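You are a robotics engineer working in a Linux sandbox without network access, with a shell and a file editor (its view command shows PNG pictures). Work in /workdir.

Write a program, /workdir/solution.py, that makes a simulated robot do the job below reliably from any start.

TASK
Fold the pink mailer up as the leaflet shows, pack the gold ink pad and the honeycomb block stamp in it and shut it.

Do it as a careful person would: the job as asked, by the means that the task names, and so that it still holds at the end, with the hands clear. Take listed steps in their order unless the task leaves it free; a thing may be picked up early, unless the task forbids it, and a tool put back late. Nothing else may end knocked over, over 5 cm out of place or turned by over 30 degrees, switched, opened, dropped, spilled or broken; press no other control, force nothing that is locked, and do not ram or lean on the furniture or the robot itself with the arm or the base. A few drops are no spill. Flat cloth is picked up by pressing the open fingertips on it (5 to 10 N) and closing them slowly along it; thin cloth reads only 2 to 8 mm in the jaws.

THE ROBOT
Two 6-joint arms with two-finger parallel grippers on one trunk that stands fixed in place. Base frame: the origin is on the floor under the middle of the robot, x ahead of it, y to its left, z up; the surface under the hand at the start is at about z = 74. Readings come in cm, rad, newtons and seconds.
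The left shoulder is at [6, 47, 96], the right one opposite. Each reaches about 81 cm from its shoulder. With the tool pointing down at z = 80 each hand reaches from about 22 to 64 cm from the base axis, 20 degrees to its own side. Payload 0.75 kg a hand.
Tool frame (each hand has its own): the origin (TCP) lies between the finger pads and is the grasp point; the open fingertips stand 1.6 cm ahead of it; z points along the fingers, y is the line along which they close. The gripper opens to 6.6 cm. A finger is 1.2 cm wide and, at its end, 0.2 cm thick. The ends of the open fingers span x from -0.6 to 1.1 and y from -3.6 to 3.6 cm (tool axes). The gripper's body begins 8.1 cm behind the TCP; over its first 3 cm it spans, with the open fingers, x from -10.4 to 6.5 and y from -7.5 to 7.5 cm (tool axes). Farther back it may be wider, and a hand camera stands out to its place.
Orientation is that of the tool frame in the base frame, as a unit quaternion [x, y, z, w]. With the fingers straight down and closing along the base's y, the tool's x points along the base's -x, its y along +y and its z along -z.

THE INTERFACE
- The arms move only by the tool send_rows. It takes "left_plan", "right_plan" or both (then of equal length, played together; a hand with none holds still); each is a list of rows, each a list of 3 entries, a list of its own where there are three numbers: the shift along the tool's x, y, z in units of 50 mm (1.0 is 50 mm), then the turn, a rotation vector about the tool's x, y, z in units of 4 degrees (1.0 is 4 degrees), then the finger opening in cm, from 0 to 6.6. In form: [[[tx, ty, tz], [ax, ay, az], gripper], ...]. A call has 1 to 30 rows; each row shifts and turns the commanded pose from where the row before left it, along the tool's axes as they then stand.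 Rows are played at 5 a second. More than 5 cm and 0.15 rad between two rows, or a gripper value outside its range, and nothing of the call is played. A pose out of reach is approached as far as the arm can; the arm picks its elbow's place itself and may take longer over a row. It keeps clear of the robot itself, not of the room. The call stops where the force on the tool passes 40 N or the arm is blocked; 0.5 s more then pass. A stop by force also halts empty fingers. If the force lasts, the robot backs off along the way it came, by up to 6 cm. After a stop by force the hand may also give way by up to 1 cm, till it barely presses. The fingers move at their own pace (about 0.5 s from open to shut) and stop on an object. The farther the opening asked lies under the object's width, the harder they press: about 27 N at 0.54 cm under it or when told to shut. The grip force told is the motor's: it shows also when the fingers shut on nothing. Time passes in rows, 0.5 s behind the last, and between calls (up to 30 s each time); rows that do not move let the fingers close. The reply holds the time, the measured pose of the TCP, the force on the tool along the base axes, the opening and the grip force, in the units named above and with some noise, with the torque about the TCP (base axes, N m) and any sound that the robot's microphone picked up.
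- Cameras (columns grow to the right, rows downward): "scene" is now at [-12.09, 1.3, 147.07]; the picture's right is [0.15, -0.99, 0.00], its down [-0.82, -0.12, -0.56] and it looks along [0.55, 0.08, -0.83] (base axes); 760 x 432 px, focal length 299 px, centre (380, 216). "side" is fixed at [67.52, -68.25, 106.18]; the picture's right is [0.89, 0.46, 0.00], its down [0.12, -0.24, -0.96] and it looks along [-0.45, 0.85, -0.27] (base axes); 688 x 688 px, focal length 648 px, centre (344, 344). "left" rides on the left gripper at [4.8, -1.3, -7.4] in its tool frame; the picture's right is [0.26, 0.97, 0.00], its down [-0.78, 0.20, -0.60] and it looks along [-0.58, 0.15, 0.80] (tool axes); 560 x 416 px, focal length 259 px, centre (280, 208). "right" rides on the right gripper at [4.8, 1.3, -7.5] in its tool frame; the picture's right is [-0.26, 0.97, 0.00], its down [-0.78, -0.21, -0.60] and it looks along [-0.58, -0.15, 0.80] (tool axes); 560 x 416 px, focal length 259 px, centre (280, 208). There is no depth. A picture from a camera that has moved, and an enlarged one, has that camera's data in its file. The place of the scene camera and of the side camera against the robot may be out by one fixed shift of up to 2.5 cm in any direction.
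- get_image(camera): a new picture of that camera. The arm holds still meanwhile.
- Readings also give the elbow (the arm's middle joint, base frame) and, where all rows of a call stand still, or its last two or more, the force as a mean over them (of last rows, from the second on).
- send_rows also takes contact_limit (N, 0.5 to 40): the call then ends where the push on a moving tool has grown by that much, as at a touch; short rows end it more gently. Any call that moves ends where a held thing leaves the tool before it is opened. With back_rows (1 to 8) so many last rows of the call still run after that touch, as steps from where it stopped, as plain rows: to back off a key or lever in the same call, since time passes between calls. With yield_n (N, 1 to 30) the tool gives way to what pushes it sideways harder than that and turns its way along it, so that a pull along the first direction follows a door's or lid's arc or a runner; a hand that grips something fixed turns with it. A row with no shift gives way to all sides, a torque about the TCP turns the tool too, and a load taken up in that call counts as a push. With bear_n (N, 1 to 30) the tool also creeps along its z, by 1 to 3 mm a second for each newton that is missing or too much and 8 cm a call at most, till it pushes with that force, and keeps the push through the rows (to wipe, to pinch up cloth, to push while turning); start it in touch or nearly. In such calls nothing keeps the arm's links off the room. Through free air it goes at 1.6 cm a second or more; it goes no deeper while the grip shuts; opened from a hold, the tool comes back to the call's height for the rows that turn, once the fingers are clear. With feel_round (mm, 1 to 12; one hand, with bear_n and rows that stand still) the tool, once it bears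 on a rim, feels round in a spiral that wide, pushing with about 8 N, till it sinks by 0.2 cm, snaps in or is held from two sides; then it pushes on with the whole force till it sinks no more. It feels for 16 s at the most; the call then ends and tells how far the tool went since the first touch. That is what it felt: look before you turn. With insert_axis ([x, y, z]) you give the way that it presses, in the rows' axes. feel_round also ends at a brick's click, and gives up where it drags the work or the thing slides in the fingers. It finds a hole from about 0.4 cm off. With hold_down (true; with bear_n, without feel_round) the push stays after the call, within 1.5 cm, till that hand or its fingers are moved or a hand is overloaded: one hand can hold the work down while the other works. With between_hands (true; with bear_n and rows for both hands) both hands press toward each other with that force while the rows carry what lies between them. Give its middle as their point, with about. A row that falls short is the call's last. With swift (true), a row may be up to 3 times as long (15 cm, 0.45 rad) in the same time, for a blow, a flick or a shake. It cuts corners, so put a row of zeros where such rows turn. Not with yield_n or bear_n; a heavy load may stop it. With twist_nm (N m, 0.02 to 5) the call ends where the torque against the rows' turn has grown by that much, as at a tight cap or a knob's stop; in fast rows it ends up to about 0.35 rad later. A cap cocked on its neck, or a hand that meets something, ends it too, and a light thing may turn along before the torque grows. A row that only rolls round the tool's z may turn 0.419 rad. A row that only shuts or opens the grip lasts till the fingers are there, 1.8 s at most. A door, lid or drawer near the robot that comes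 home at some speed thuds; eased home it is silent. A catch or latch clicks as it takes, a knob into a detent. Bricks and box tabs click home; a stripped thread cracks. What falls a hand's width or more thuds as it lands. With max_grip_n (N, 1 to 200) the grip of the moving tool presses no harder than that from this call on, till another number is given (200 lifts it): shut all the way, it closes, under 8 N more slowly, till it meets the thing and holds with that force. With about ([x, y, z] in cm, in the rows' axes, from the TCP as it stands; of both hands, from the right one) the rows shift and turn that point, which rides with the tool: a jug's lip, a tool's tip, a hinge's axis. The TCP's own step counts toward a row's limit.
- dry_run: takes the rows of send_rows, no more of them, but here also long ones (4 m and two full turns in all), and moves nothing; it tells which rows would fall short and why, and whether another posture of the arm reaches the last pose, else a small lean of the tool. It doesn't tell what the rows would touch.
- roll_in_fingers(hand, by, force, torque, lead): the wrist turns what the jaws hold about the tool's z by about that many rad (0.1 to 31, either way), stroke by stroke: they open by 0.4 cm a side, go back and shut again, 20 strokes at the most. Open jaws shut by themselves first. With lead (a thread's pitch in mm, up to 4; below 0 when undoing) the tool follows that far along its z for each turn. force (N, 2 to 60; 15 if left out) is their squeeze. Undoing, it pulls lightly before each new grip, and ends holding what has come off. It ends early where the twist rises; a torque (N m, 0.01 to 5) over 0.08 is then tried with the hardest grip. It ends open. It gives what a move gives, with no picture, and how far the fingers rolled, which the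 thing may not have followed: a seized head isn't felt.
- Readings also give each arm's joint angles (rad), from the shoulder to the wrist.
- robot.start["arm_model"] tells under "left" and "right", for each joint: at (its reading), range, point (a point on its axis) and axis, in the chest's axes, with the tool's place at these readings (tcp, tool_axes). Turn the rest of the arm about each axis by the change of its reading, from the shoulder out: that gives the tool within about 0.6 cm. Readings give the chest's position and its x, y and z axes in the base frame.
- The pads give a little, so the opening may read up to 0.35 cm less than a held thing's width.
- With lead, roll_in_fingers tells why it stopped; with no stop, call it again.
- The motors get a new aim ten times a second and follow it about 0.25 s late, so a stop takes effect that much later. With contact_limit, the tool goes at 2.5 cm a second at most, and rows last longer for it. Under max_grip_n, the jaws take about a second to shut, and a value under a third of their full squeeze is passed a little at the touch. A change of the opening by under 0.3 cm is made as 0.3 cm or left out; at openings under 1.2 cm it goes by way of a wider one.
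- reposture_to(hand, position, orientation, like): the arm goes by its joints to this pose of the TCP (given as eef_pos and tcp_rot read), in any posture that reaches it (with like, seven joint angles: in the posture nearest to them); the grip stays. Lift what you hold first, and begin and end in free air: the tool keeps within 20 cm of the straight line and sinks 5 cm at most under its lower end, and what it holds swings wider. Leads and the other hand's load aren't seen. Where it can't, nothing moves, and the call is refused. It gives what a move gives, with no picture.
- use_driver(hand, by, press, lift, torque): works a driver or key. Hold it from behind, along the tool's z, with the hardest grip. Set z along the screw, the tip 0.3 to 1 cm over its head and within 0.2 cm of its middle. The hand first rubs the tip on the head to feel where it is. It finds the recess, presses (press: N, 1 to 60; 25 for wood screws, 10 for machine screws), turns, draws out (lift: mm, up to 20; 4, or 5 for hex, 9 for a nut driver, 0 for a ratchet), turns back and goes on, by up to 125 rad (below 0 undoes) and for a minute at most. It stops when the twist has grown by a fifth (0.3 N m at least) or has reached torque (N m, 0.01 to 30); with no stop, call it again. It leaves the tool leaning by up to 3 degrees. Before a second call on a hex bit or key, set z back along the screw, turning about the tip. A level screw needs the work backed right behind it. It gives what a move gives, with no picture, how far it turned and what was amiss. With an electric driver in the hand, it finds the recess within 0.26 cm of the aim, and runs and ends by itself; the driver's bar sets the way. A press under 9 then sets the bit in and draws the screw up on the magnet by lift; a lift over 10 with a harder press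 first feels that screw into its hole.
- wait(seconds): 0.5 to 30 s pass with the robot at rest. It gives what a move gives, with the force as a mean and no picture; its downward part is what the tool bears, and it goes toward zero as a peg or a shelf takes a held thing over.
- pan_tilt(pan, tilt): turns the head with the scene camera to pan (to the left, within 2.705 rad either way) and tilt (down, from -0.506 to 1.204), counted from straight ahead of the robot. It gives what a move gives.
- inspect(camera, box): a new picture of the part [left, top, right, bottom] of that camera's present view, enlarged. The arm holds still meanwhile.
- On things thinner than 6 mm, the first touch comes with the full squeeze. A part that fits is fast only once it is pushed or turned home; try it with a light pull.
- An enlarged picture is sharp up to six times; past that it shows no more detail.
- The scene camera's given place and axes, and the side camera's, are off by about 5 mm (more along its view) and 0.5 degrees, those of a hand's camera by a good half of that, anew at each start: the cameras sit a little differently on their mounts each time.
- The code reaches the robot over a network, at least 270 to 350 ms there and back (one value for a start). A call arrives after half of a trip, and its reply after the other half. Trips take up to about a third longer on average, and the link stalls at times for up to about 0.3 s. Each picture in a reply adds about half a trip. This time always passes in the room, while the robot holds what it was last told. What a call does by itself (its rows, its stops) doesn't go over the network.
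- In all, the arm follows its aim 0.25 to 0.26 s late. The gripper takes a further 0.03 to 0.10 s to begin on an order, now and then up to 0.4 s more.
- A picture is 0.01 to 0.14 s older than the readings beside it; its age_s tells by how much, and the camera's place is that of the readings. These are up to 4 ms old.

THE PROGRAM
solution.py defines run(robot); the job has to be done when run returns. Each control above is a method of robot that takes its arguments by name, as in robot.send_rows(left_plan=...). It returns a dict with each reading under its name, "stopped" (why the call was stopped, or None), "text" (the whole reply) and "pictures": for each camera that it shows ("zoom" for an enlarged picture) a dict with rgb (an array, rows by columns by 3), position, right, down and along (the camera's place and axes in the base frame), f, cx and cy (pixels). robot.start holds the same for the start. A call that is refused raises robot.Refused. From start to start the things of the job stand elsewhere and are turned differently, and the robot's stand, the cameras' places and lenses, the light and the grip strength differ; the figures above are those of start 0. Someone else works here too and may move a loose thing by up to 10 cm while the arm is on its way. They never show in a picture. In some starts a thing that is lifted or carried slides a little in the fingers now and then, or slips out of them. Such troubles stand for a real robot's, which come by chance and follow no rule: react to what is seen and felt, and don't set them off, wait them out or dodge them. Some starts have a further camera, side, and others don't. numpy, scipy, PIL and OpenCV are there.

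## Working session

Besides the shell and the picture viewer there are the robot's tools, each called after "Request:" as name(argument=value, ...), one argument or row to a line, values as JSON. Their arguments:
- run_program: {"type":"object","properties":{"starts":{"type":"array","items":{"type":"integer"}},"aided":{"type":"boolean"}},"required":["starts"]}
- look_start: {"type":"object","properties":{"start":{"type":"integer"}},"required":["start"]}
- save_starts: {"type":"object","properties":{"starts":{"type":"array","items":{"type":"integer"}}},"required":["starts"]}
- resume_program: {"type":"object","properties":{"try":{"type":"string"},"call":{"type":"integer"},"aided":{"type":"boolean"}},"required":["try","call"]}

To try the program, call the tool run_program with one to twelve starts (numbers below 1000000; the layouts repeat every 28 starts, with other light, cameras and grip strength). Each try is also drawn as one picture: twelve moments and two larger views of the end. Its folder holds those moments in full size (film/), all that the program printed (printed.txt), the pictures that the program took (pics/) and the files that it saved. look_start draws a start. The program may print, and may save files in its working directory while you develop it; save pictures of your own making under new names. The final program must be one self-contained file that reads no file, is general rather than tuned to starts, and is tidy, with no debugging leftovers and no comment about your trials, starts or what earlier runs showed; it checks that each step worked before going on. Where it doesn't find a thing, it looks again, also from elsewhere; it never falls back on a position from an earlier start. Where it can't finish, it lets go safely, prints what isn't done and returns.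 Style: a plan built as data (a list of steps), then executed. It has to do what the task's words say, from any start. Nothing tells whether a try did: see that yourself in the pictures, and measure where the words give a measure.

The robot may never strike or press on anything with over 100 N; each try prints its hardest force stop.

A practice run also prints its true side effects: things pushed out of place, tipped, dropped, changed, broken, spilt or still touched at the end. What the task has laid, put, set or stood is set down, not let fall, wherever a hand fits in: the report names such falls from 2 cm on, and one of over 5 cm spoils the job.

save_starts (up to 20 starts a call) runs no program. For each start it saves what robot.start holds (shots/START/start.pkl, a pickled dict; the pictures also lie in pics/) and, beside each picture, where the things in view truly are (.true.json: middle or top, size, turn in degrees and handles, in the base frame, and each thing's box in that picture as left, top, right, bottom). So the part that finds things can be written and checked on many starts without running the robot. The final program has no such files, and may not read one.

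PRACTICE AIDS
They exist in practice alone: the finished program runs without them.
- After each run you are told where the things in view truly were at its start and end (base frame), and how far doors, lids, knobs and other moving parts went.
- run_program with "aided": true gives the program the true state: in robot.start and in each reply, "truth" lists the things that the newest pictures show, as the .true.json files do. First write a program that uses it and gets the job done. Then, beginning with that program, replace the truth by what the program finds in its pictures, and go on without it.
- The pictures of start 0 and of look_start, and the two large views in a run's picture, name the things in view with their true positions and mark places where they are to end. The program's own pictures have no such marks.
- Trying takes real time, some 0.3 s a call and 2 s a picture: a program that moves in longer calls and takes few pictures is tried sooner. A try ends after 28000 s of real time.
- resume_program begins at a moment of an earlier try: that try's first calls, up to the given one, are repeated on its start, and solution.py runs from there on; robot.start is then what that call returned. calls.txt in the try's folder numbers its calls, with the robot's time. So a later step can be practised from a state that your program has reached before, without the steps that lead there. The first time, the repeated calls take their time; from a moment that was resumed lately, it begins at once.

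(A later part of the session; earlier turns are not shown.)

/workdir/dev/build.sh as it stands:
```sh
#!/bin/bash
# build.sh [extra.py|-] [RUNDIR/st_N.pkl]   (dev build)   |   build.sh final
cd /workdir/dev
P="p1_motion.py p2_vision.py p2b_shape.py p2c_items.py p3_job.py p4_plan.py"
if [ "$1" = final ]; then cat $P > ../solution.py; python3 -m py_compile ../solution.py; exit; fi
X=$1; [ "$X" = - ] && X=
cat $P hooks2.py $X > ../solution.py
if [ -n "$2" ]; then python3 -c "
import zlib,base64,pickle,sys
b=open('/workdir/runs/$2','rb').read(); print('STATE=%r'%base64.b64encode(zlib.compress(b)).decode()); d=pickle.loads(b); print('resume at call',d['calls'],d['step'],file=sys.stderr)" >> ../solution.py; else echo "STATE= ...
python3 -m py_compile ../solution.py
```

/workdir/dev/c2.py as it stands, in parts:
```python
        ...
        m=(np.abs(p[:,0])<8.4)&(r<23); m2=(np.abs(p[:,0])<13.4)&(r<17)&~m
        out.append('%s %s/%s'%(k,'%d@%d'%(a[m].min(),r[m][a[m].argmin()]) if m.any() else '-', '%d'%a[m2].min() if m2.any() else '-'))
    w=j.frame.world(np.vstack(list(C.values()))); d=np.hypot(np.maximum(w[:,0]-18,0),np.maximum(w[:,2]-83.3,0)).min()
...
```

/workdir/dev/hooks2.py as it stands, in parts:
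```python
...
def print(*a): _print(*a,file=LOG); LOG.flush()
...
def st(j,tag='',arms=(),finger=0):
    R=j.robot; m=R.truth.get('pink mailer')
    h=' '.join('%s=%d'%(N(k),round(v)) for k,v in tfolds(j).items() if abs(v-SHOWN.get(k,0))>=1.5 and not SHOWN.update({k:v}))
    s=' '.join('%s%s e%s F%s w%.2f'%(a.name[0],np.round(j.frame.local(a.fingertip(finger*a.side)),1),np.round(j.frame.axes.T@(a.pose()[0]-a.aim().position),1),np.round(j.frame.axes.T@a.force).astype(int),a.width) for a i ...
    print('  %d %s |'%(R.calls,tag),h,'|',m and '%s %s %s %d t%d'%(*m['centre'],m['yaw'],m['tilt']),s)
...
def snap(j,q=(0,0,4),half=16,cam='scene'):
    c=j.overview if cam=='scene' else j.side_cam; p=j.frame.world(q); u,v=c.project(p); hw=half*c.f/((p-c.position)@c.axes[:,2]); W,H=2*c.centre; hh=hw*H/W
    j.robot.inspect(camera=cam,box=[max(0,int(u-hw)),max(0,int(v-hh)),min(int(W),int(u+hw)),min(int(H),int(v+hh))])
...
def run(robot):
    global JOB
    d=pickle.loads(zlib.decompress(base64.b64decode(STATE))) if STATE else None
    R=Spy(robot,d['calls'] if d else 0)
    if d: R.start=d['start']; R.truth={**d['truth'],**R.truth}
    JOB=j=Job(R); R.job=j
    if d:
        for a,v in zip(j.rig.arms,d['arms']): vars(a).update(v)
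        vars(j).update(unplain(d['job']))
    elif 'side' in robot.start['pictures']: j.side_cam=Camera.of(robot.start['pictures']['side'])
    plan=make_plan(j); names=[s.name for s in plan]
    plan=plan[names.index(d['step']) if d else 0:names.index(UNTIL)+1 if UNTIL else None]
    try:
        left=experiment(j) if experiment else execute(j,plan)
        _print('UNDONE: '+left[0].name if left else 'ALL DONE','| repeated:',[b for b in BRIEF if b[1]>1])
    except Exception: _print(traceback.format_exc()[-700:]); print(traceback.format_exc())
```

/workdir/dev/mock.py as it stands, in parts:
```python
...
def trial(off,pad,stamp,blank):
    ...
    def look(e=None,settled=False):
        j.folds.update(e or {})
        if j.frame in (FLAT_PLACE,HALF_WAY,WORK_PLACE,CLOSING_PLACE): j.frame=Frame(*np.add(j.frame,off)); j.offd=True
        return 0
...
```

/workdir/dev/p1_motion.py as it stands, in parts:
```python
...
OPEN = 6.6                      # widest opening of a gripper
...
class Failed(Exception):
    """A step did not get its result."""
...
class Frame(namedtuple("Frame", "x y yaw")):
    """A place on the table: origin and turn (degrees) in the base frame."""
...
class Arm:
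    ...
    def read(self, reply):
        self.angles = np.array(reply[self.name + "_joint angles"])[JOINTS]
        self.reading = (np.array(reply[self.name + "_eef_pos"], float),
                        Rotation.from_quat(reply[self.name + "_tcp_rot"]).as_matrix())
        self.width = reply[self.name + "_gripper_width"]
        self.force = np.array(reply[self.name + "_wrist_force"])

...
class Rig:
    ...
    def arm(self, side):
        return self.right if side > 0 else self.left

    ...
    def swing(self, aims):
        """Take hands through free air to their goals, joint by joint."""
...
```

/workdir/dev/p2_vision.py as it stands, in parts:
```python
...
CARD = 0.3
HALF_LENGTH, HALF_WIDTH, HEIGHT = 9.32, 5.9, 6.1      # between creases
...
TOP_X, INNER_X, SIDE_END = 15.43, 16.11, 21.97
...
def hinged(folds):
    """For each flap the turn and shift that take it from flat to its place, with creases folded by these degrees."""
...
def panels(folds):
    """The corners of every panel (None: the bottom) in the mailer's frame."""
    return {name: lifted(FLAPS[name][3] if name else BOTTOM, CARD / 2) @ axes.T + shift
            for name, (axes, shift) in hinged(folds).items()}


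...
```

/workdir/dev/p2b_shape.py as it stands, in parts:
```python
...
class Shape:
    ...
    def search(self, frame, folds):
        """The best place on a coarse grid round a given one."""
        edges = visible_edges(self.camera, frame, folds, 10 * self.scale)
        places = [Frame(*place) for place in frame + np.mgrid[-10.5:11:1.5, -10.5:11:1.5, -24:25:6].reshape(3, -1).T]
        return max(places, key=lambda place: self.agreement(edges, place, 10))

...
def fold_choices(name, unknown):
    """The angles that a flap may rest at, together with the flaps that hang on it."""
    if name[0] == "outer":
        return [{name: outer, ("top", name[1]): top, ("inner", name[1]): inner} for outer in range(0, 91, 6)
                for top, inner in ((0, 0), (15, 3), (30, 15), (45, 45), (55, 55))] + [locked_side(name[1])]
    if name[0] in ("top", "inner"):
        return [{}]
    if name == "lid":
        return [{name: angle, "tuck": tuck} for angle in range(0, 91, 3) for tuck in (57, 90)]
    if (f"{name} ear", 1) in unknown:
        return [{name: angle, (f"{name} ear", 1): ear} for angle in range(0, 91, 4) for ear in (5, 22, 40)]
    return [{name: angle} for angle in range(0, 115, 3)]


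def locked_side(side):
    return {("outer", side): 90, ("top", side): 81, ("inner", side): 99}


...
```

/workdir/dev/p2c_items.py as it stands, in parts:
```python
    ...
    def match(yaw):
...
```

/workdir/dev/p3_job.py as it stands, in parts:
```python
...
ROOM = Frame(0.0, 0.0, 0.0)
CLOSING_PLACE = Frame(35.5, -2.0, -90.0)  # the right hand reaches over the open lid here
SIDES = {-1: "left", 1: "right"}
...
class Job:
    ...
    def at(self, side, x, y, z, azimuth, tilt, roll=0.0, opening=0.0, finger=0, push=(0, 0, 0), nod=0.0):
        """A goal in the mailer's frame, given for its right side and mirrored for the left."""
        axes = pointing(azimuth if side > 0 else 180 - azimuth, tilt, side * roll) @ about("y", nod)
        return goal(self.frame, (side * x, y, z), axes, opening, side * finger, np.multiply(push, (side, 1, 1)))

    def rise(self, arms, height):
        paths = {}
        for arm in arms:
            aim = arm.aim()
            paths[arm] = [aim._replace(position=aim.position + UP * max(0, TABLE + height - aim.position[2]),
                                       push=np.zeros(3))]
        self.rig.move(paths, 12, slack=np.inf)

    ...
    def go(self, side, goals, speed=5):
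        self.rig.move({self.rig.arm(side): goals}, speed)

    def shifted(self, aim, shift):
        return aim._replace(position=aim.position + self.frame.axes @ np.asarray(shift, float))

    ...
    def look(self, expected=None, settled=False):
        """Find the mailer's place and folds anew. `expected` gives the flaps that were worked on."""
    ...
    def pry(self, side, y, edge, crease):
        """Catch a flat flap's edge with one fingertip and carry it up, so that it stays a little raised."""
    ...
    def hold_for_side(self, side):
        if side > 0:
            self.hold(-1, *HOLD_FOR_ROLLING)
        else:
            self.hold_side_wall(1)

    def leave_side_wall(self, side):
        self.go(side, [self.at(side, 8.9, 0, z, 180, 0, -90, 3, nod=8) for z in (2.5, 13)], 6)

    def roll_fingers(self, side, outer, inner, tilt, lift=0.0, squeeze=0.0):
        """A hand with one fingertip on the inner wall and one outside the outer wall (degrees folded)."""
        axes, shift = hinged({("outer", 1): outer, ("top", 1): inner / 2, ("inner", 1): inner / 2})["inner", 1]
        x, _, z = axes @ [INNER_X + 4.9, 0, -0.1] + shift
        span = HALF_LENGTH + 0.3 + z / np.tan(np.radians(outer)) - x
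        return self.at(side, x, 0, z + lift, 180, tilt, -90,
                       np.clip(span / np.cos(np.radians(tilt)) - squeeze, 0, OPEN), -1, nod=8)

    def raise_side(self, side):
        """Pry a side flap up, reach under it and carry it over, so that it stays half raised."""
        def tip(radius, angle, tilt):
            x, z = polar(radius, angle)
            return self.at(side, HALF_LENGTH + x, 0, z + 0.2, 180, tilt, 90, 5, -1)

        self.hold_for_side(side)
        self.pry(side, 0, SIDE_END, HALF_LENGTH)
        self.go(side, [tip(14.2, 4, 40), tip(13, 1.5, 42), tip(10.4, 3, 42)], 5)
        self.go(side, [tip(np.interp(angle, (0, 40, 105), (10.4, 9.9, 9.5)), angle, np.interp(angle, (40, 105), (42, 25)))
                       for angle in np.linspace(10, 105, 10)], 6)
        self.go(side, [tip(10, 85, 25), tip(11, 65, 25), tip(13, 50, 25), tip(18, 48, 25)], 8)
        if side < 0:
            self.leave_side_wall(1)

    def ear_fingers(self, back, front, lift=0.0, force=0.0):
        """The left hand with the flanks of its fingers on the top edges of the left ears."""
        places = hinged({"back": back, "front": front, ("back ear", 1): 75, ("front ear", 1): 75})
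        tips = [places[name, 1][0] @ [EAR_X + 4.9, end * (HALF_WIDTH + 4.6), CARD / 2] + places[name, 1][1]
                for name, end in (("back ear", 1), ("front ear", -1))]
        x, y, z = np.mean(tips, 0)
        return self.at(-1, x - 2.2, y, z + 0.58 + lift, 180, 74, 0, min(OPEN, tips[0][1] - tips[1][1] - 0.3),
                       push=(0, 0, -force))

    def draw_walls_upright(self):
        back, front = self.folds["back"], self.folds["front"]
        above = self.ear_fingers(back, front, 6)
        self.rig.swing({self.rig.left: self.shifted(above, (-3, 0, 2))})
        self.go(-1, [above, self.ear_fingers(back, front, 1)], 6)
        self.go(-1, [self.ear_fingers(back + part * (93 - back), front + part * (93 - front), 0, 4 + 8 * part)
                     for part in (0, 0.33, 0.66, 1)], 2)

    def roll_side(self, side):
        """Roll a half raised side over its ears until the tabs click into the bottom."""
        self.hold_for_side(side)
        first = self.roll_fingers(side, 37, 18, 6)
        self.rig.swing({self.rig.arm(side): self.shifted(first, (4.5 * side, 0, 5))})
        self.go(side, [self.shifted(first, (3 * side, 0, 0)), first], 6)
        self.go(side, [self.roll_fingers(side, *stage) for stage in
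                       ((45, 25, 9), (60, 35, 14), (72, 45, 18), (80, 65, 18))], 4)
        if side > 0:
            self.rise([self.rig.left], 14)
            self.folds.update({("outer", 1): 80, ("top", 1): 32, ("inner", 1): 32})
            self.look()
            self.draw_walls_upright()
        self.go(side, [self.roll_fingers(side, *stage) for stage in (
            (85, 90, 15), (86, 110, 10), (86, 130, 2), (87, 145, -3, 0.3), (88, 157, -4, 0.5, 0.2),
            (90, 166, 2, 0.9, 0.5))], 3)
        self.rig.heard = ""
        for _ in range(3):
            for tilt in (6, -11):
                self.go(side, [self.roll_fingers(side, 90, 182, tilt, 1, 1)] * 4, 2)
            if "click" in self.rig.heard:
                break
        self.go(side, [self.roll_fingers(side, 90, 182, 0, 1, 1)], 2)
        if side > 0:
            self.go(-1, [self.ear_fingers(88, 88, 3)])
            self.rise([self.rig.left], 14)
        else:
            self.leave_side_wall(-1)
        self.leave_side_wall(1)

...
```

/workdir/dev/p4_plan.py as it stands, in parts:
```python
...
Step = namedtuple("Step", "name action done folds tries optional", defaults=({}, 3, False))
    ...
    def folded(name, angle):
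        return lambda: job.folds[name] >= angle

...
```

```bash
cd /workdir; cat > dev/s.sh <<'E'
#!/bin/bash
# s.sh RUNDIR [from-call [to-call]] : summary (steps+looks) or detail
f=/workdir/runs/$1/dev.txt
if [ -z "$2" ]; then grep -E '^STEP|^ LOOK |^NOT|^Could|^Cannot|^  !|MISFIT|^Trace' $f | awk '/^STEP/{printf "\n%s", substr($0,6); next}{sub(/^ +/,""); sub(/^LOOK /,""); printf " | %s", $0}' | tr -s ' ' | cut -c1-330; echo
else awk -v a=$2 -v b=${3:-99999} '{n=0; if(match($0,/[0-9]+/) && $0 !~ /^(NOT|Could|Cannot)/) n=substr($0,RSTART,RLENGTH)+0; if(n>0) c=n; if(c>=a&&c<=b) print}' $f | tr -s ' ' | cut -c1-230; fi
E
chmod +x dev/s.sh; dev/s.sh 058_start3; dev/s.sh 058_start19
```

```text
0 calibrate arms and cameras | 89 q0.33 [ 29.5 0.9 -119.9] err [0. 0. 0.] | 94 q0.33 [ 29.5 0.9 -119.9] err [0. 0. 0.] 
94 move the gold ink pad out of the way | 133 q0.33 [ 29.5 0.9 -119.9] err [0. 0. 0.] 
133 move the honeycomb block stamp out of the way | 139 q0.33 [ 29.5 0.9 -119.9] err [ 0. 0. -0.] 
139 slide the mailer to x = 27 | 163 q0.30 [ 26.8 1.2 -96.4] err [ 0. -0. 0.4] | NOT DONE slide the mailer to x = 27
163 slide the mailer to x = 27 | 183 q0.27 [ 26.8 0.5 -92.5] err [ 0. -0. 0.3] 
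183 lift the back wall | 219 q0.17 [ 26.9 0.8 -91.3] err [0. 0. 0.2] B=41 Rbe=13 MISFIT Rbe 13/19
219 slide the mailer to x = 39 | LOOK. 222 q0.11 [ 26.9 0.8 -91.3] err [0. 0. 0.2] MISFIT Rbe 13/19 | LOOK. 225 q0.13 [ 26.9 0.8 -91.3] err [ 0. -0. 0.2] MISFIT Rbe 13/19 | 246 q0.23 [ 37.4 -0.5 -87.9] err [-0. -0. 0.3] MISFIT Rbe 13/19 | NOT DONE slide the mailer to x = 39
246 slide the mailer to x = 39 | LOOK. 249 q0.20 [ 37.4 -0.5 -87.8] err [-0. -0. 0.4] MISFIT Rbe 13/19 | LOOK. 252 q0.19 [ 37.4 -0.6 -87.8] err [-0. -0. 0.4] MISFIT Rbe 13/19 | 265 q0.27 [ 38.6 -0.4 -87.8] err [ 0. -0.1 0.3] MISFIT Rbe 13/19
265 crease the back wall | LOOK. 268 q0.19 [ 38.5 -0.4 -87.8] err [-0.1 -0.1 0.3] MISFIT Rbe 13/19 | LOOK. 271 q0.21 [ 38.7 -0.6 -87.7] err [-0. -0.1 0.5] MISFIT Rbe 13/19 | 286 q0.22 [ 37.8 -0.4 -91.6] err [-0.1 -0. 0.3] B=64 Rbe=0 MISFIT Rwing 0/-8
286 slide the mailer to x = 41 | LOOK. 289 q0.21 [ 37.9 -0.4 -91.6] err [-0. -0. 0.2] MISFIT Rwing 0/-8 | 307 q0.29 [ 40.7 -0.2 -91. ] err [ 0.1 -0. 0.2] MISFIT Rwing 0/-8
307 lift the front wall | LOOK. 310 q0.26 [ 40.7 -0.2 -91. ] err [ 0. -0. 0.1] MISFIT Rwing 0/-8 | 343 q0.33 [ 40.5 0.4 -92.7] err [0. 0. 0.1] F=49 Rfe=19 MISFIT Rwing 0/-8
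343 crease the front wall | LOOK. 346 q0.29 [ 40.5 0.4 -92.6] err [ 0. -0. 0.2] MISFIT Rwing 0/-8 | 364 q0.29 [ 40.3 0.8 -92.1] err [-0. -0. 0.4] F=76 Rfe=-1 MISFIT Rwing 0/-8
364 fold the right back ear in | LOOK. 367 q0.28 [ 40.3 0.8 -92.1] err [-0. -0.1 0.3] MISFIT Rwing 0/-8 | 383 q0.29 [ 40.2 1.2 -92.2] err [0. 0. 0.2] Rbe=72 
383 fold the right front ear in | LOOK. 386 q0.26 [ 40.2 1.2 -92.2] err [0. 0. 0.3] MISFIT Rwing 0/-8 | 402 q0.26 [ 39.9 1.7 -92.2] err [-0. -0. 0.3] Rfe=75 
402 fold the left back ear in | LOOK. 405 q0.29 [ 39.9 1.7 -92.2] err [-0. -0. 0.5] MISFIT Rwing 0/-8 | LOOK. 408 q0.21 [ 39.9 1.7 -92.2] err [ 0. -0. 0.3] MISFIT Rwing 0/-8 | 421 q0.27 [ 39.8 1.4 -92.1] err [ 0. -0. 0.4] Lbe=73 MISFIT Rwing 0/-8
421 fold the left front ear in | LOOK. 424 q0.31 [ 39.8 1.4 -92.1] err [-0. -0. 0.7] MISFIT Rwing 0/-8 | LOOK. 427 q0.22 [ 39.8 1.4 -92.1] err [ 0. -0.1 0.4] MISFIT Rwing 0/-8 | 440 q0.31 [ 39.6 1.1 -92. ] err [ 0. -0. 0.5] Lfe=79 MISFIT Rwing 0/-8
440 stand the long walls up | LOOK. 443 q0.31 [ 39.6 1.1 -92. ] err [-0. -0. 0.4] MISFIT Rwing 0/-8 | 463 q0.36 [ 39.3 1.6 -92.6] err [ 0. -0.1 0.4] B=61 F=78 
463 raise the right side | 492 q0.34 [ 39.5 2.1 -90.6] err [-0. -0.1 0. ] Rout=0 Rtop=15 Rin=3 | NOT DONE raise the right side
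492 raise the right side | 521 q0.32 [ 39.4 2.4 -90.7] err [ 0. -0. 0.3] Rout=42 Rtop=15 Rin=3 
521 roll the right side over and lock it | 536 q0.15 [ 39.4 2.8 -90.2] err [0.1 0.2 0.1] MISFIT Rbe 81/89 Lfe 82/77 Rin 32/11 Rfe 78/88 | 572 q-0.52 [ 31. 0.4 -94.8] err [-3.1 2.3 -5.4] Rout=84 Rtop=32 Rin=32 B=58 F=70 MISFIT Rbe 81/72 Lfe 82/61 Rout 84/52 Rin 32/72 F 70/76 Lbe 78/57 | Cannot go on: the mailer is not clearly see


0 calibrate arms and cameras | 89 q0.32 [ 31.3 7.8 -105.4] err [0. 0. 0.] | 94 q0.32 [ 31.3 7.8 -105.4] err [ 0. 0. -0.] 
94 move the gold ink pad out of the way | 100 q0.33 [ 31.3 7.8 -105.4] err [ 0. 0. -0.] 
100 move the honeycomb block stamp out of the way | 139 q0.32 [ 31.3 7.8 -105.4] err [ 0. 0. -0.] 
139 slide the mailer to x = 27 | 163 q0.29 [ 27.7 1.5 -94.3] err [0. 0.1 0.2] | NOT DONE slide the mailer to x = 27
163 slide the mailer to x = 27 | 183 q0.28 [ 27. 0.4 -91.3] err [-0. 0.1 0.2] 
183 lift the back wall | 234 q0.20 [ 27.1 0.9 -88.9] err [-0.1 0. 0.2] B=41 Rbe=21 
234 slide the mailer to x = 39 | 260 q0.22 [ 35.9 -0.3 -85.4] err [-0.1 0. -0. ] | NOT DONE slide the mailer to x = 39
260 slide the mailer to x = 39 | 281 q0.31 [ 38.2 -0.1 -85.4] err [-0.1 0. 0.3] | NOT DONE slide the mailer to x = 39
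281 slide the mailer to x = 39 | 300 q0.32 [ 38.4 -0.1 -85.5] err [-0.1 -0. 0.2] | NOT DONE slide the mailer to x = 39
300 crease the back wall | 321 q0.32 [ 37.8 -0.3 -88.9] err [-0.1 0. 0.1] B=60 Rbe=1 MISFIT Rwing 0/-10
321 slide the mailer to x = 41 | LOOK. 324 q0.30 [ 37.8 -0.3 -88.9] err [-0.1 0. 0.2] MISFIT Rwing 0/-10 | 342 q0.34 [ 40.5 -0.3 -88.9] err [-0.1 0. 0.1] MISFIT Rwing 0/-10
342 lift the front wall | LOOK. 345 q0.33 [ 40.5 -0.3 -88.9] err [-0.1 0. 0.2] MISFIT Rwing 0/-10 | 378 q0.36 [ 40.6 0.3 -92. ] err [0. 0.1 0.1] F=48 Rfe=25 MISFIT Rwing 0/-10
378 crease the front wall | LOOK. 381 q0.38 [ 40.6 0.3 -92. ] err [-0. 0.1 0.1] MISFIT Rwing 0/-10 | 399 q0.25 [ 40.4 0.5 -92.1] err [-0.1 0. 0.4] F=76 Rfe=0 MISFIT Lfe 0/-5 Rwing 0/-10
399 fold the right back ear in | LOOK. 402 q0.28 [ 40.4 0.5 -92. ] err [-0.1 -0. 0.2] MISFIT Lfe 0/-5 Rwing 0/-10 | LOOK. 405 q0.23 [ 40.4 0.4 -92. ] err [-0.1 -0. 0.3] MISFIT Lfe 0/-5 | 418 q0.25 [ 40.2 0.9 -92.2] err [-0.1 0. 0.3] Rbe=75 MISFIT Lfe 0/-5 Rwing 0/-10
418 fold the right front ear in | LOOK. 421 q0.26 [ 40.2 0.9 -92.1] err [-0. 0. 0.6] MISFIT Lfe 0/-5 Rwing 0/-10 | LOOK. 424 q0.20 [ 40.2 0.9 -92.1] err [-0.1 0. 0.4] MISFIT Lfe 0/-5 | 437 q0.27 [ 40.1 1.1 -92.2] err [-0. 0. 0.2] Rfe=79 MISFIT Lfe 0/-5 Rwing 0/-10
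437 fold the left back ear in | LOOK. 440 q0.30 [ 40.1 1. -92.2] err [-0. 0. 0.3] MISFIT Lfe 0/-5 Rwing 0/-10 | LOOK. 443 q0.22 [ 40.1 1.1 -92.2] err [-0. 0. 0.3] MISFIT Lfe 0/-5 | 456 q0.26 [ 40. 0.7 -92.1] err [-0. 0. -0.] Lbe=73 MISFIT Lfe 0/-5 Rwing 0/-10
456 fold the left front ear in | LOOK. 459 q0.28 [ 40. 0.7 -92.1] err [-0. 0. 0.] MISFIT Lfe 0/-5 Rwing 0/-10 | LOOK. 462 q0.21 [ 40. 0.7 -92.1] err [-0. 0. 0.2] MISFIT Lfe 0/-5 | 475 q0.35 [ 39.8 0.4 -92.1] err [-0. 0. 0.] Lfe=78 MISFIT Rwing 0/-10
475 stand the long walls up | LOOK. 478 q0.36 [ 39.8 0.4 -92. ] err [-0. 0. 0.1] MISFIT Rwing 0/-10 | 498 q0.40 [ 39.5 0.7 -93.2] err [-0.1 0. 0.1] B=60 F=76 MISFIT Rwing 0/-7
498 raise the right side | LOOK. 501 q0.36 [ 39.5 0.7 -93.3] err [-0. 0. 0.2] MISFIT Rwing 0/-7 | 527 q0.35 [ 39.4 1. -93.4] err [-0. 0. -0.1] Rout=49 Rtop=0 Rin=0 MISFIT Rwing 0/-7
527 roll the right side over and lock it | 543 q0.16 [ 41.2 10.3 -101. ] err [-0.1 0.1 -0.1] MISFIT Rout 89/59 Rtop 32/4 Rin 32/2 Rwing 0/-7 | Could not roll the right side over and lock it: the right hand cannot reach [39. 3. 79.] | 560 q0.13 [ 42.8 9.4 -98.1] err [-0.2 0. 0.1] Rout=54 Rtop=0 Rin=0 B=61 F=66 | NOT DONE roll the
560 roll the right side over and lock it | Could not roll the right side over and lock it: the mailer is not clearly seen | 573 q0.11 [ 42.9 9.5 -98.1] err [-0.1 0.1 -0.1] Rout=90 Rtop=81 Rin=99 B=60 F=66 MISFIT Rtop 81/3 Rin 99/2
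573 fold the left ears further in | LOOK. 576 q0.15 [ 42.9 9.5 -98. ] err [-0.1 0.1 0.1] MISFIT Rout 90/49 Rtop 81/3 Rin 99/2 Rwing 0/-7 | LOOK. 579 q0.10 [ 42.6 9.6 -100.1] err [-0.1 0.1 0.1] MISFIT Rout 90/42 Rtop 81/3 Rin 99/2 Rfe 79/71 Rwing 0/-7 | 595 q0.16 [ 41.3 3.4 -95.7] err [-0. 0. 0.2] Lfe=76 Lbe=73 MISFIT Rout 90/42 
595 fold the left ears further in | LOOK. 598 q0.12 [ 41.4 3.3 -95.5] err [ 0. -0. 0.4] MISFIT Rout 90/42 Rtop 81/3 Rin 99/2 Rfe 79/71 Rwing 0/-7 | LOOK. 601 q0.16 [ 41.2 3.4 -96.7] err [0. 0. 0.4] MISFIT Rout 90/42 Rtop 81/3 Rin 99/2 Rfe 79/67 Rwing 0/-7 | 617 q0.23 [ 40.7 -2.9 -92. ] err [-0. 0. 0.5] Lfe=78 Lbe=75 MISFIT Rout 
617 raise the left side | LOOK. 620 q0.17 [ 40.8 -2.9 -91.9] err [ 0. -0. 0.3] MISFIT Rout 90/42 Rtop 81/3 Rin 99/2 Rfe 79/66 Rwing 0/-7 | LOOK. 623 q0.23 [ 40.6 -2.8 -92.6] err [-0. 0. 0.3] MISFIT Rout 90/42 Rtop 81/3 Rin 99/2 Rfe 79/64 Rwing 0/-7 | 648 q0.24 [ 40.3 -4.8 -90.1] err [-0. 0. 0.5] Lout=0 Ltop=0 Lin=0 MISFIT Rout 9
648 raise the left side | LOOK. 651 q0.24 [ 40.3 -4.9 -90.1] err [-0. -0. 0.7] MISFIT Rout 90/41 Rtop 81/3 Rin 99/2 Rfe 79/60 Rwing 0/-7 | LOOK. 654 q0.27 [ 40.3 -4.8 -90.2] err [-0. 0. 0.5] MISFIT Rout 90/41 Rtop 81/3 Rin 99/2 Rfe 79/60 Rwing 0/-7 | 679 q0.29 [ 40. -6.6 -87.5] err [0. 0. 0.3] Lout=0 Ltop=0 Lin=0 MISFIT Rout 90/
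679 raise the left side | LOOK. 682 q0.29 [ 40.1 -6.7 -87.4] err [ 0. -0. 0.4] MISFIT Rout 90/41 Rtop 81/3 Rin 99/1 Rfe 79/60 Rwing 0/-7 | LOOK. 685 q0.30 [ 40. -6.6 -87.6] err [-0. 0. 0.3] MISFIT Rout 90/41 Rtop 81/3 Rin 99/1 Rfe 79/60 Rwing 0/-7 | 710 q0.26 [ 39.7 -8.3 -84.1] err [0. 0. 0.6] Lout=0 Ltop=0 Lin=0 MISFIT Rout 90/
710 raise the left side | LOOK. 713 q0.25 [ 39.7 -8.3 -84.1] err [0. 0. 0.6] MISFIT Rout 90/40 Rtop 81/3 Rin 99/1 Rfe 79/60 Rwing 0/-7 | LOOK. 716 q0.30 [ 39.7 -8.3 -84.2] err [0. 0.1 0.3] MISFIT Rout 90/40 Rtop 81/3 Rin 99/1 Rfe 79/60 Rwing 0/-7 | 741 q0.19 [ 39.7 -10. -81.4] err [0.1 0.1 0.7] Lout=0 Ltop=0 Lin=0 MISFIT Rout 90
```

```bash
cd /workdir; cat > dev/s.sh <<'E'
#!/bin/bash
# s.sh RUNDIR [from-call [to-call]] : summary (steps+looks) or detail
python3 - "$@" <<'P'
import sys,re
L=open('/workdir/runs/%s/dev.txt'%sys.argv[1]).read().split('\n')
def mis(l):
    a,_,b=l.partition('MISFIT'); m=[x for x in re.findall(r'(\w+) (-?\d+)/(-?\d+)',b) if abs(int(x[1])-int(x[2]))>11]
    return a.strip()+(' MIS '+' '.join('%s %s/%s'%x for x in m) if m else '')
def sq(l): return re.sub(r' +',' ',l).replace('[ ','[').replace(' ]',']').replace('. ',' ').replace('.]',']').replace('-0 ','0 ').strip()
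if len(sys.argv)==2:
    out=[]
    for l in L:
        if l.startswith('STEP'): out.append([re.sub(r' the| over and lock it| out of the way| mailer to x =| gold ink| honeycomb block','',l[5:]),'',''])
        elif l.startswith(' LOOK '):
            m=re.match(r' LOOK \d+ (q\S+) (\[.*?\]) err (\[.*?\])(.*)',mis(l).join([' ',''])); e=[float(x) for x in m[3][1:-1].split()]
            out[-1][1]=(m[2] if 'slide' in out[-1][0] or 'shut' in out[-1][0] else '')+(' ERR'+m[3] if max(abs(e[0]),abs(e[1]),abs(e[2])/3)>.35 else '')+re.sub(r' [LR](top|in)=[0-3]\b','',m[4])+(' '+m[1] if float(m[1][1:])<.15 else '')
        elif l.startswith(('Could','Cannot','Trace')): out[-1][2]+=' !'+l.split(': ',1)[-1][:90]
        elif l.startswith('NOT'): out[-1][2]+=' NOT'
        elif l.startswith('  !'): out[-1][2]+=' '+l[3:80]
    print(' | '.join(sq(' '.join(o)) for o in out))
else:
    a=int(sys.argv[2]); b=int(sys.argv[3]) if len(sys.argv)>3 else 1e9; c=0
    for l in L:
        m=re.search(r'\d+',l)
        if m and not l.startswith(('NOT','Could','Cannot')): c=int(m[0])
        if a<=c<=b: print(sq(mis(l))[:230])
P
E
dev/s.sh 058_start3 463 572; dev/s.sh 058_start19 505 545
```

```text
LOOK 463 q0.36 [39.3 1.6 -92.6] err [0 -0.1 0.4] B=61 F=78
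STEP 463 raise the right side
LOOK 466 q0.34 [39.3 1.6 -92.7] err [0 -0.1 0.4]
468 hold | | 39.3 1.5 74.1 -93 t0 l[-3.4 -2.6 0.4] e[-0.4 -0.6 -0] F[-6 -4 30] w2.02
LOOK 469 q0.28 [39.3 1.6 -92.6] err [0 -0.1 0.3]
473 pry | | 39.4 1.4 74.1 -93 t0 r[20.1 0.2 0.6] e[-0.3 0.2 0.5] F[4 -4 2] w5.02
475 pry | | 39.4 1.4 74.1 -93 t0 r[19.3 0.3 0.4] e[0.8 0.3 0.3] F[12 -7 5] w5.09
477 pry | Rout=2 | 39.4 1.4 74.1 -93 t0 r[19.4 0.3 0.9] e[0.8 0.3 -0.3] F[3 2 -6] w5.11
479 pry | Rout=0 Rtop=8 Rin=-2 | 39.4 1.4 74.1 -93 t0 r[14 0 9.7] e[0.1 0 -0] F[0 1 -5] w5.02
481 pry | | 39.4 1.4 74.1 -93 t0 r[21.8 0 9.3] e[0.2 0 -0.1] F[-4 5 -4] w5.02
483 raise_side | Rtop=5 Rin=-3 | 39.7 1.6 74.1 -91 t0 r[19.7 1.3 2.2] e[1.9 1.3 -0.2] F[16 -7 5] w5.16
485 raise_side | | 39.8 1.7 74.1 -90 t0 r[4.8 0.1 10.7] e[0.2 0.1 0.3] F[7 -5 1] w5.02
487 raise_side | Rtop=13 Rin=2 | 39.8 1.7 74.1 -90 t0 r[19.2 -0.1 14.7] e[0.1 -0.1 0] F[-5 6 -3] w5.02
LOOK 492 q0.34 [39.5 2.1 -90.6] err [0 -0.1 0] Rout=0 Rtop=15 Rin=3
NOT DONE raise the right side
STEP 492 raise the right side
LOOK 495 q0.35 [39.5 2.1 -90.7] err [-0.1 -0.1 -0.1]
497 hold | | 39.6 2.0 74.1 -90 t0 l[-3.5 -2.8 0.4] e[-0.5 -0.8 -0.1] F[-6 -6 28] w1.99
LOOK 498 q0.28 [39.5 2.1 -90.6] err [0 -0.1 0.1]
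502 pry | | 39.6 1.9 74.1 -90 t0 r[20.3 0.2 0.6] e[-0.1 0.2 0.5] F[4 -3 3] w5.02
504 pry | | 39.6 1.9 74.1 -90 t0 r[18.8 0.3 0.4] e[0.4 0.3 0.3] F[6 -5 3] w5.04
506 pry | Rtop=15 Rin=4 | 39.6 1.9 74.1 -90 t0 r[18.7 0.2 1.1] e[0.2 0.2 -0.2] F[1 2 -4] w5.04
508 pry | Rout=25 Rtop=36 Rin=14 | 39.6 1.9 74.1 -90 t0 r[14.3 0 9.5] e[0.3 0.1 -0.2] F[1 -2 -4] w5.04
510 pry | Rout=6 Rtop=15 Rin=4 | 39.6 1.9 74.1 -90 t0 r[22 0 9.3] e[0.3 0.1 -0.2] F[-4 6 -4] w5.02
512 raise_side | | 39.6 1.9 74.1 -90 t0 r[17.5 0.3 3] e[-0.4 0.3 0.6] F[3 -6 3] w5.02
514 raise_side | Rbe=88 B=62 Rout=87 Rtop=29 Rin=10 F=71 Rfe=88 | 39.6 1.9 74.1 -90 t0 r[5 0.2 10.8] e[0.4 0.2 0.4] F[7 -5 4] w5.02
516 raise_side | Rbe=73 Rout=42 Rtop=17 Rin=5 Rfe=74 | 39.6 1.9 74.1 -90 t0 r[19.4 0 14.6] e[0.3 0.1 -0.1] F[-5 6 -1] w5.02
LOOK 521 q0.32 [39.4 2.4 -90.7] err [0 0 0.3] Rout=42 Rtop=15 Rin=3
STEP 521 roll the right side over and lock it
LOOK 524 q0.31 [39.4 2.4 -90.7] err [0 0 0.2]
526 hold | | 39.4 2.3 74.1 -91 t0 l[-3.6 -2.5 0.4] e[-0.6 -0.5 -0.1] F[-3 -2 28] w1.99
LOOK 527 q0.25 [39.4 2.4 -90.7] err [0 0 0.1]
531 roll_side | | 39.4 2.2 74.1 -91 t0 r[19.1 0.2 8.3] e[0 0.1 0.2] F[5 -4 0] w2.83
533 roll_side | Rbe=89 Rout=88 Rtop=33 Rin=12 F=69 Rfe=88 | 39.4 2.2 74.1 -91 t0 r[8.9 0.4 9.4] e[0.1 0.4 0.5] F[7 -4 3] w5.38
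LOOK 536 q0.15 [39.4 2.8 -90.2] err [0.1 0.2 0.1] MIS Rin 32/11
542 draw_walls_upright | | 39.3 2.6 74.1 -90 t0 l[-7.8 0.5 8.1] e[0.2 -0.1 0.2] F[-2 -4 4] w6.60
544 draw_walls_upright | Lfe=75 Rout=90 Rtop=30 Lbe=69 Rfe=90 | 39.4 2.5 74.2 -90 t0 l[-8.1 0.2 5.6] e[0 0.2 0.5] F[-7 -5 28] w1.27
546 roll_side | B=91 Rtop=44 Rin=102 Rfe=92 | 39.4 2.5 74.1 -90 t0 r[8.3 0.5 4.4] e[0.2 0.5 1.9] F[4 -6 18] w2.21
548 roll_side | Rtop=38 Rin=112 Rfe=90 | 39.5 2.5 74.1 -90 t0 r[8.6 0.6 4.4] e[0 0.6 2.1] F[6 -6 22] w1.82
550 roll_side | Lfe=72 Rtop=44 Rin=115 Lbe=66 | 39.7 2.5 74.1 -90 t0 r[8.8 0.9 4.1] e[0.2 0.9 1.8] F[15 -9 18] w1.87
552 roll_side | | 39.7 2.5 74.1 -89 t0 r[8.7 0.9 4.5] e[0.1 0.9 2.1] F[4 -2 18] w1.58
554 roll_side | Rtop=48 | 39.7 2.5 74.1 -89 t0 r[8.9 0.9 4.2] e[0.3 0.9 1.8] F[15 -9 18] w1.58
556 roll_side | Rin=124 | 39.7 2.5 74.1 -89 t0 r[9 1 4.3] e[0.4 0.9 1.9] F[8 -4 16] w0.96
558 roll_side | Rtop=56 Lbe=64 | 39.7 2.5 74.1 -89 t0 r[9.2 1 4.1] e[0.6 1 1.8] F[16 -9 17] w1.01
560 roll_side | Lfe=71 Rin=122 | 39.7 2.5 74.1 -89 t0 r[9.1 1 4.1] e[0.5 1 1.7] F[3 0 15] w0.82
562 roll_side | Lfe=60 Rtop=59 Lbe=49 | 39.8 2.7 75.0 -88 t5 l[-9.2 0.6 7.5] e[-1.1 0.5 -0.9] F[-3 6 -9] w2.23
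566 leave_side_wall | Lfe=61 Lout=3 B=79 Rout=88 Rtop=40 Rin=99 F=79 Lbe=58 | 35.7 0.2 82.1 -84 t51 r[9.4 0.3 12.3] e[0.5 0.3 -0.7] F[-1 1 -4] w3.02
LOOK 572 q-0.52 [31 0.4 -94.8] err [-3.1 2.3 -5.4] Rout=84 Rtop=32 Rin=32 B=58 F=70 MIS Lfe 82/61 Rout 84/52 Rin 32/72 Lbe 78/57
Cannot go on: the mailer is not clearly seen

508 pry | | 39.1 0.9 74.1 -93 t0 r[19.9 -0.2 0.5] e[-0.5 -0.2 0.4] F[4 -5 3] w4.96
510 pry | | 39.1 0.9 74.1 -93 t0 r[19.4 -0.1 0.4] e[0.9 -0.1 0.3] F[14 -9 13] w5.08
512 pry | Rout=2 | 39.1 0.9 74.1 -93 t0 r[19.4 -0.1 0.8] e[0.9 -0.1 -0.5] F[6 0 -5] w5.05
514 pry | Rout=42 Rtop=12 Rin=10 | 39.1 0.9 74.1 -93 t0 r[14 -0.3 9.6] e[0.1 -0.3 -0] F[1 0 -4] w4.96
516 pry | Rout=15 Rtop=2 Rin=2 | 39.1 0.9 74.1 -93 t0 r[21.6 -0.5 9.3] e[0 -0.4 -0.2] F[-4 6 -3] w4.96
518 raise_side | | 39.1 0.9 74.1 -93 t0 r[17.5 -0.2 2.8] e[-0.3 -0.2 0.3] F[3 -4 3] w4.96
520 raise_side | Rout=96 Rtop=13 Rin=10 Rbe=103 Rfe=111 F=72 | 39.1 0.9 74.1 -93 t0 r[4.7 -0.1 10.6] e[0.1 -0.1 0.2] F[9 -6 1] w4.99
522 raise_side | Rout=48 Rtop=4 Rin=2 Rbe=75 Rfe=78 B=59 F=70 | 39.1 0.9 74.1 -93 t0 r[19.3 -0.4 14.6] e[0.2 -0.3 -0] F[-5 7 -2] w4.96
LOOK 527 q0.35 [39.4 1 -93.4] err [0 0 -0.1] Rout=49 Rtop=0 Rin=0
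STEP 527 roll the right side over and lock it
LOOK 530 q0.30 [39.4 1 -93.4] err [0 0 0]
532 hold | | 39.0 1.2 74.1 -93 t0 l[-3.6 -2.3 0.2] e[-0.5 -0.3 -0.3] F[-7 -3 26] w1.97
LOOK 533 q0.27 [39.4 1 -93.4] err [-0.1 0 0]
537 roll_side | | 39.0 1.1 74.1 -93 t0 r[19.4 -0.2 8.6] e[0.3 -0.2 0.5] F[10 -7 5] w2.81
539 roll_side | Rout=97 Rtop=15 Rin=12 Rbe=103 Rfe=109 | 39.0 1.1 74.1 -93 t0 r[8.9 0.1 9.5] e[0.1 0.1 0.5] F[8 -5 4] w5.34
LOOK 543 q0.16 [41.2 10.3 -101] err [-0.1 0.1 -0.1] MIS Rout 89/59 Rtop 32/4 Rin 32/2
```

```bash
cd /workdir; grep -n -A32 'raised' runs/054_start3/printed.txt | head -50 | cut -c1-200; ls runs/058_start3/pics | tail -5
```

```text
37:366 raised[] | B=62 F=70 Rout=44 Rtop=13 | 41.0 0.2 74.1 -95 t0 
38-375 started[] | F=68 Rbe=96 Rfe=96 Rin=8 Rout=92 Rtop=24 | 41.0 0.8 74.1 -95 t0 
39-385 drawn | B=83 Rbe=90 Rfe=90 Rout=90 | 41.1 1.4 74.2 -96 t0 
40-  [391] heard: click, click
41-400 rolled[] | B=87 F=87 Lbe=61 Lfe=68 Rin=100 Rtop=81 | 41.1 1.3 74.2 -95 t0 
42-SAVED right call 400
43-407 spread[] | Lbe?=164 Lfe=87 | 41.0 1.2 74.2 -95 t0 
44:426 raised[] | Lbe?=90 Lfe?=90 Lin=2 Lout?=90 Ltop=17 | 41.0 0.9 74.2 -95 t0 
45-  [442] heard: click, click
46-453 rolled[B,F] | B?=89 Lin=99 Ltop=80 | 41.3 0.6 74.1 -96 t0 
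47-SAVED box call 453
48-479 pad[B,F] | F?=89 | 41.2 0.8 74.1 -97 t0 
49-505 stamp[B,F] |  | 41.0 0.3 74.1 -95 t0 
50-SAVED packed call 505
51-520 dragged[] |  | 35.3 -0.1 74.1 -89 t0 
52-535 tuck[] | lid?=-2 tuck?=114 | 35.4 0.0 74.1 -90 t0 
53-566 wing[B,F] | Rwing=94 tuck?=58 | 35.4 0.2 74.1 -89 t0 
54-571 held[] | lid?=0 tuck?=64 | 35.6 0.3 74.2 -89 t0 
55-602 wing[B,F] | Lwing=96 lid?=-2 tuck?=56 | 35.5 0.1 74.1 -89 t0 
56-SAVED wings call 602
57-636 entered | B=91 lid=70 tuck=103 | 36.1 0.0 74.1 -86 t0 
58-645 shut[B,F] | lid?=91 tuck?=88 | 35.8 -0.5 74.1 -86 t0 
59-SAVED shut call 645
60-
587_zoom.png
623_zoom.json
623_zoom.png
624_zoom.json
624_zoom.png
```

```bash
cd /workdir/dev; python3 - <<'E'
def cut(s,a,b,new):
    i=s.index(a); k=s.index(b,i) if b else len(s); return s[:i]+new+s[k:]
s=open('p3_job.py').read()
s=cut(s,'    def roll_fingers','    def ear_fingers','''    def inner_wall_point(self, outer, bend, along, lift=0.0):
        """X and z of a point of the inner wall, with the outer wall and the two creases above it folded so far."""
        axes, shift = hinged(bent_side(1, outer, bend))["inner", 1]
        return (axes @ [INNER_X + along, 0, CARD / 2 + lift] + shift)[::2]

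    def side_edge_height(self, side):
        return panels(self.folds)["inner", side][1, 2]

    def crease_side(self, side):
        """Pry a side flap up, pinch its inner wall and bend that far over."""
        def under(x, z, tilt):
            return self.at(side, x, 0, z, 180, tilt, 90, 5, -1)

        def pinch(outer, bend, opening=0, along=2.6):
            x, z = self.inner_wall_point(outer, bend, along)
            return self.at(side, x, 0, z, 180, 90 - outer - bend, 90, opening)

        self.hold_for_side(side)
        for _ in range(3):
            if self.side_edge_height(side) < 1.4:
                self.pry(side, 0, SIDE_END, HALF_LENGTH)
                self.look(bent_side(side, 8, 12), settled=True)
        if self.side_edge_height(side) < 1:
            raise Failed("the side flap stays flat")
        self.rig.swing({self.rig.arm(side): under(26, 8, 40)})
        self.go(side, [under(23.5, 1.2, 40), under(22.3, 0.55, 42), under(19.2, 0.75, 42)], 5)
        self.go(side, [pinch(10, 35, 1.5), pinch(6, 42), pinch(6, 42), pinch(6, 42)], 4)
        self.go(side, [pinch(3, bend) for bend in (57, 72, 87, 102, 117)], 5)
        self.go(side, [pinch(5, bend) for bend in (100, 80, 60)] + [pinch(5, 60, 3)] * 2 + [pinch(5, 60, 3, 10)], 6)
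        if side < 0:
            self.leave_side_wall(1)

    def roll_fingers(self, side, outer, bend, tilt, lift=0.0, squeeze=0.0):
        """A hand with one fingertip on the inner wall and one outside the outer wall."""
        x, z = self.inner_wall_point(outer, bend, 4.9, -0.25)
        span = HALF_LENGTH + 0.3 + z / np.tan(np.radians(outer)) - x
        return self.at(side, x, 0, z + lift, 180, tilt, -90,
                       np.clip(span / np.cos(np.radians(tilt)) - squeeze, 0, OPEN), -1, nod=8)

''')
s=cut(s,'        """Roll a half raised side','        self.rig.heard = ""','''        """Roll a creased side over its ears until the tabs click into the bottom."""
        self.hold_for_side(side)
        outer, bend = max(self.folds["outer", side], 5), self.folds["top", side] + self.folds["inner", side]
        first = self.roll_fingers(side, outer, bend, 6)
        self.rig.swing({self.rig.arm(side): self.shifted(first, (4.5 * side, 0, 5))})
        self.go(side, [self.shifted(first, (3 * side, 0, 0)), first], 6)
        self.go(side, [self.roll_fingers(side, stage, max(bend, least), tilt) for stage, least, tilt in (
            (20, 50, 6), (35, 52, 8), (50, 56, 12), (62, 62, 15), (72, 70, 18), (80, 80, 18), (84, 92, 15))
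            if stage > outer or stage > 80], 4)
        if side > 0:
            self.rise([self.rig.left], 14)
            self.folds.update(bent_side(1, 87, 85))
            self.look()
            self.draw_walls_upright()
        self.go(side, [self.roll_fingers(side, *stage) for stage in (
            (86, 110, 10), (86, 130, 2), (87, 145, -3, 0.3), (88, 157, -4, 0.5, 0.2), (90, 166, 2, 0.9, 0.5))], 3)
''')
open('p3_job.py','w').write(s)
s=open('p2b_shape.py').read()
s=cut(s,'''        return [{name: outer, ("top"''','''    if name[0] in ("top", "inner")''','''        return [bent_side(name[1], outer, bend) for outer in range(0, 91, 5)
                for bend in (0, 12, 25, 40, 55, 70, 90, 110)] + [locked_side(name[1])]
''')
s=s.replace('''def locked_side(side):''','''def bent_side(side, outer, bend):
    return {("outer", side): outer, ("top", side): bend / 2, ("inner", side): bend / 2}


def locked_side(side):''')
open('p2b_shape.py','w').write(s)
s=open('p4_plan.py').read()
s=cut(s,'    def raise_side','    def roll_side','''    def crease_side(side):
        return Step(f"crease the {SIDES[side]} side", partial(job.crease_side, side), folded(("inner", side), 18),
                    bent_side(side, 8, 50), 4)

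''').replace("raise_side(","crease_side(")
open('p4_plan.py','w').write(s)
s=open('p3_job.py').read().replace("Frame(35.5, -2.0, -90.0)","Frame(35.5, -1.0, -90.0)"); open('p3_job.py','w').write(s)
s=open('hooks2.py').read().replace("plan=plan[names.index(d['step'])","plan=plan[names.index(d['step'].replace('raise the','crease the'))"); open('hooks2.py','w').write(s)
E
cat > x13.py <<'E'
UNTIL='roll the right side over and lock it'
_d=Job.draw_walls_upright
def draw(j):
    _d(j); snap(j,(0,0,4),14); st(j,'snap'); j.robot.get_image(camera='left'); st(j,'snap'); j.robot.get_image(camera='right'); st(j,'snap')
Job.draw_walls_upright=draw
_mp=make_plan
def make_plan(j): return [s._replace(tries=min(s.tries,1 if 'roll' in s.name else 2)) for s in _mp(j)]
E
sed -i 's/^        j.folds.update(e or {})/        j.folds.update(e or {}); j.folds.update({k:v for k,v in (e or {}).items()})/' mock.py; python3 mock.py 1 | grep -v '\[\]'; ./build.sh x13.py 058_start3/st_463.pkl
```

```text
3 (2, 2, -5) ['shut the lid: the right hand cannot reach [43.  0. 97.]']
resume at call 463 raise the right side
```

Request:
resume_program(
  try="058_start3",
  call=463,
  aided=true,
)

```text
start 3: the program ran to its end; ended at 858 s after 110 calls; force stops 1, the hardest at 40 N; side effects: none; picture: runs/059_start3/film.png
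truly, at the start (base frame, cm): pink mailer middle [29.5, 0.7, 74.1], turned -120.0 degrees; gold ink pad middle [39.5, 32.0, 74.9], turned 152.0 degrees; pink mailer inside top [29.8, 0.5, 74.3], turned -120.0 degrees; honeycomb block stamp middle [36.8, -35.5, 74.9], turned -96.0 degrees; pink mailer right lid wing middle [39.8, -17.2, 74.1], turned to 0.0 degrees (shut 90.0, open 0.0); pink mailer right back ear middle [31.4, -13.8, 74.1], turned to 0.0 degrees (shut 90.0, open 0.0); pink mailer lid middle [44.9, -8.1, 74.1], turned to -0.0 degrees (shut 90.0, open 0.0); pink mailer left front ear middle [27.6, 15.2, 74.1], turned to -0.0 degrees (shut 90.0, open 0.0); pink mailer left outer wall middle [35.6, 11.5, 74.1], turned to -0.0 degrees (shut 90.0, open 0.0); pink mailer left wall top middle [37.3, 14.4, 74.1], turned to 0.0 degrees (shut 90.0, open 0.0); pink mailer back wall middle [37.3, -3.7, 74.1], turned to -0.0 degrees (shut 90.0, open 0.0); pink mailer left inner wall middle [39.0, 17.3, 74.1], turned to 0.0 degrees (shut 90.0, open 0.0); pink mailer tuck flap middle [52.2, -12.3, 74.1], turned to -0.0 degrees (shut 90.0, open 0.0); pink mailer right outer wall middle [23.3, -10.1, 74.1], turned to -0.0 degrees (shut 90.0, open 0.0); pink mailer right wall top middle [21.7, -13.0, 74.1], turned to 0.0 degrees (shut 90.0, open 0.0); pink mailer right inner wall middle [20.0, -15.9, 74.1], turned to 0.0 degrees (shut 90.0, open 0.0)
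truly, at the end (base frame, cm): pink mailer middle [39.4, 2.3, 74.1], turned -90.0 degrees; gold ink pad middle [35.9, 36.7, 74.9], turned 105.0 degrees; pink mailer inside top [39.8, 2.3, 74.3], turned -90.0 degrees; honeycomb block stamp middle [36.8, -35.5, 74.9], turned -96.0 degrees; pink mailer left inner wall middle [39.3, 21.4, 74.3], turned to -0.0 degrees (shut 90.0, open 0.0); pink mailer right inner wall middle [39.5, -15.4, 77.1], turned to 4.4 degrees (shut 90.0, open 0.0); pink mailer left wall top middle [39.3, 18.1, 74.2], turned to -0.1 degrees (shut 90.0, open 0.0); pink mailer left front ear middle [35.1, 12.2, 77.6], turned to 69.6 degrees (shut 90.0, open 0.0); pink mailer left outer wall middle [39.3, 14.7, 74.2], turned to 0.7 degrees (shut 90.0, open 0.0); pink mailer left lid wing middle [49.9, 12.8, 85.1], turned to 0.0 degrees (shut 90.0, open 0.0); pink mailer right wall top middle [39.5, -13.4, 74.4], turned to 48.9 degrees (shut 90.0, open 0.0); pink mailer left back ear middle [44.2, 12.4, 77.8], turned to 64.7 degrees (shut 90.0, open 0.0); pink mailer right front ear middle [34.9, -8.1, 77.5], turned to 57.5 degrees (shut 90.0, open 0.0); pink mailer right outer wall middle [39.4, -10.1, 74.2], turned to 0.1 degrees (shut 90.0, open 0.0); pink mailer right lid wing middle [50.2, -8.1, 85.1], turned to -4.1 degrees (shut 90.0, open 0.0); pink mailer right back ear middle [44.2, -7.5, 77.8], turned to 72.1 degrees (shut 90.0, open 0.0)
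truly, parts that move: pink mailer right lid wing turns from 90 (shut) to 0 (open) degrees: 0 at the start, -23.1 to 0.9 on the way, -4.1 at the end; pink mailer right back ear turns from 90 (shut) to 0 (open) degrees: 0 at the start, -14.4 to 140.7 on the way, 72.1 at the end; pink mailer lid turns from 90 (shut) to 0 (open) degrees: -0 at the start, -6.5 to 0.8 on the way, -0.5 at the end; pink mailer left front ear turns from 90 (shut) to 0 (open) degrees: -0 at the start, -4.9 to 149.4 on the way, 69.6 at the end; pink mailer left outer wall turns from 90 (shut) to 0 (open) degrees: -0 at the start, -0 to 1 on the way, 0.7 at the end; pink mailer left wall top turns from 90 (shut) to 0 (open) degrees: 0 at the start, -0.1 to 0 on the way, -0.1 at the end; pink mailer back wall turns from 90 (shut) to 0 (open) degrees: -0 at the start, -0 to 132.6 on the way, 67.3 at the end; pink mailer left inner wall turns from 90 (shut) to 0 (open) degrees: 0 at the start, 0 to 0 on the way, -0 at the end
UNDONE: roll the right side over and lock it | repeated: [['crease the right side', 2]]
```

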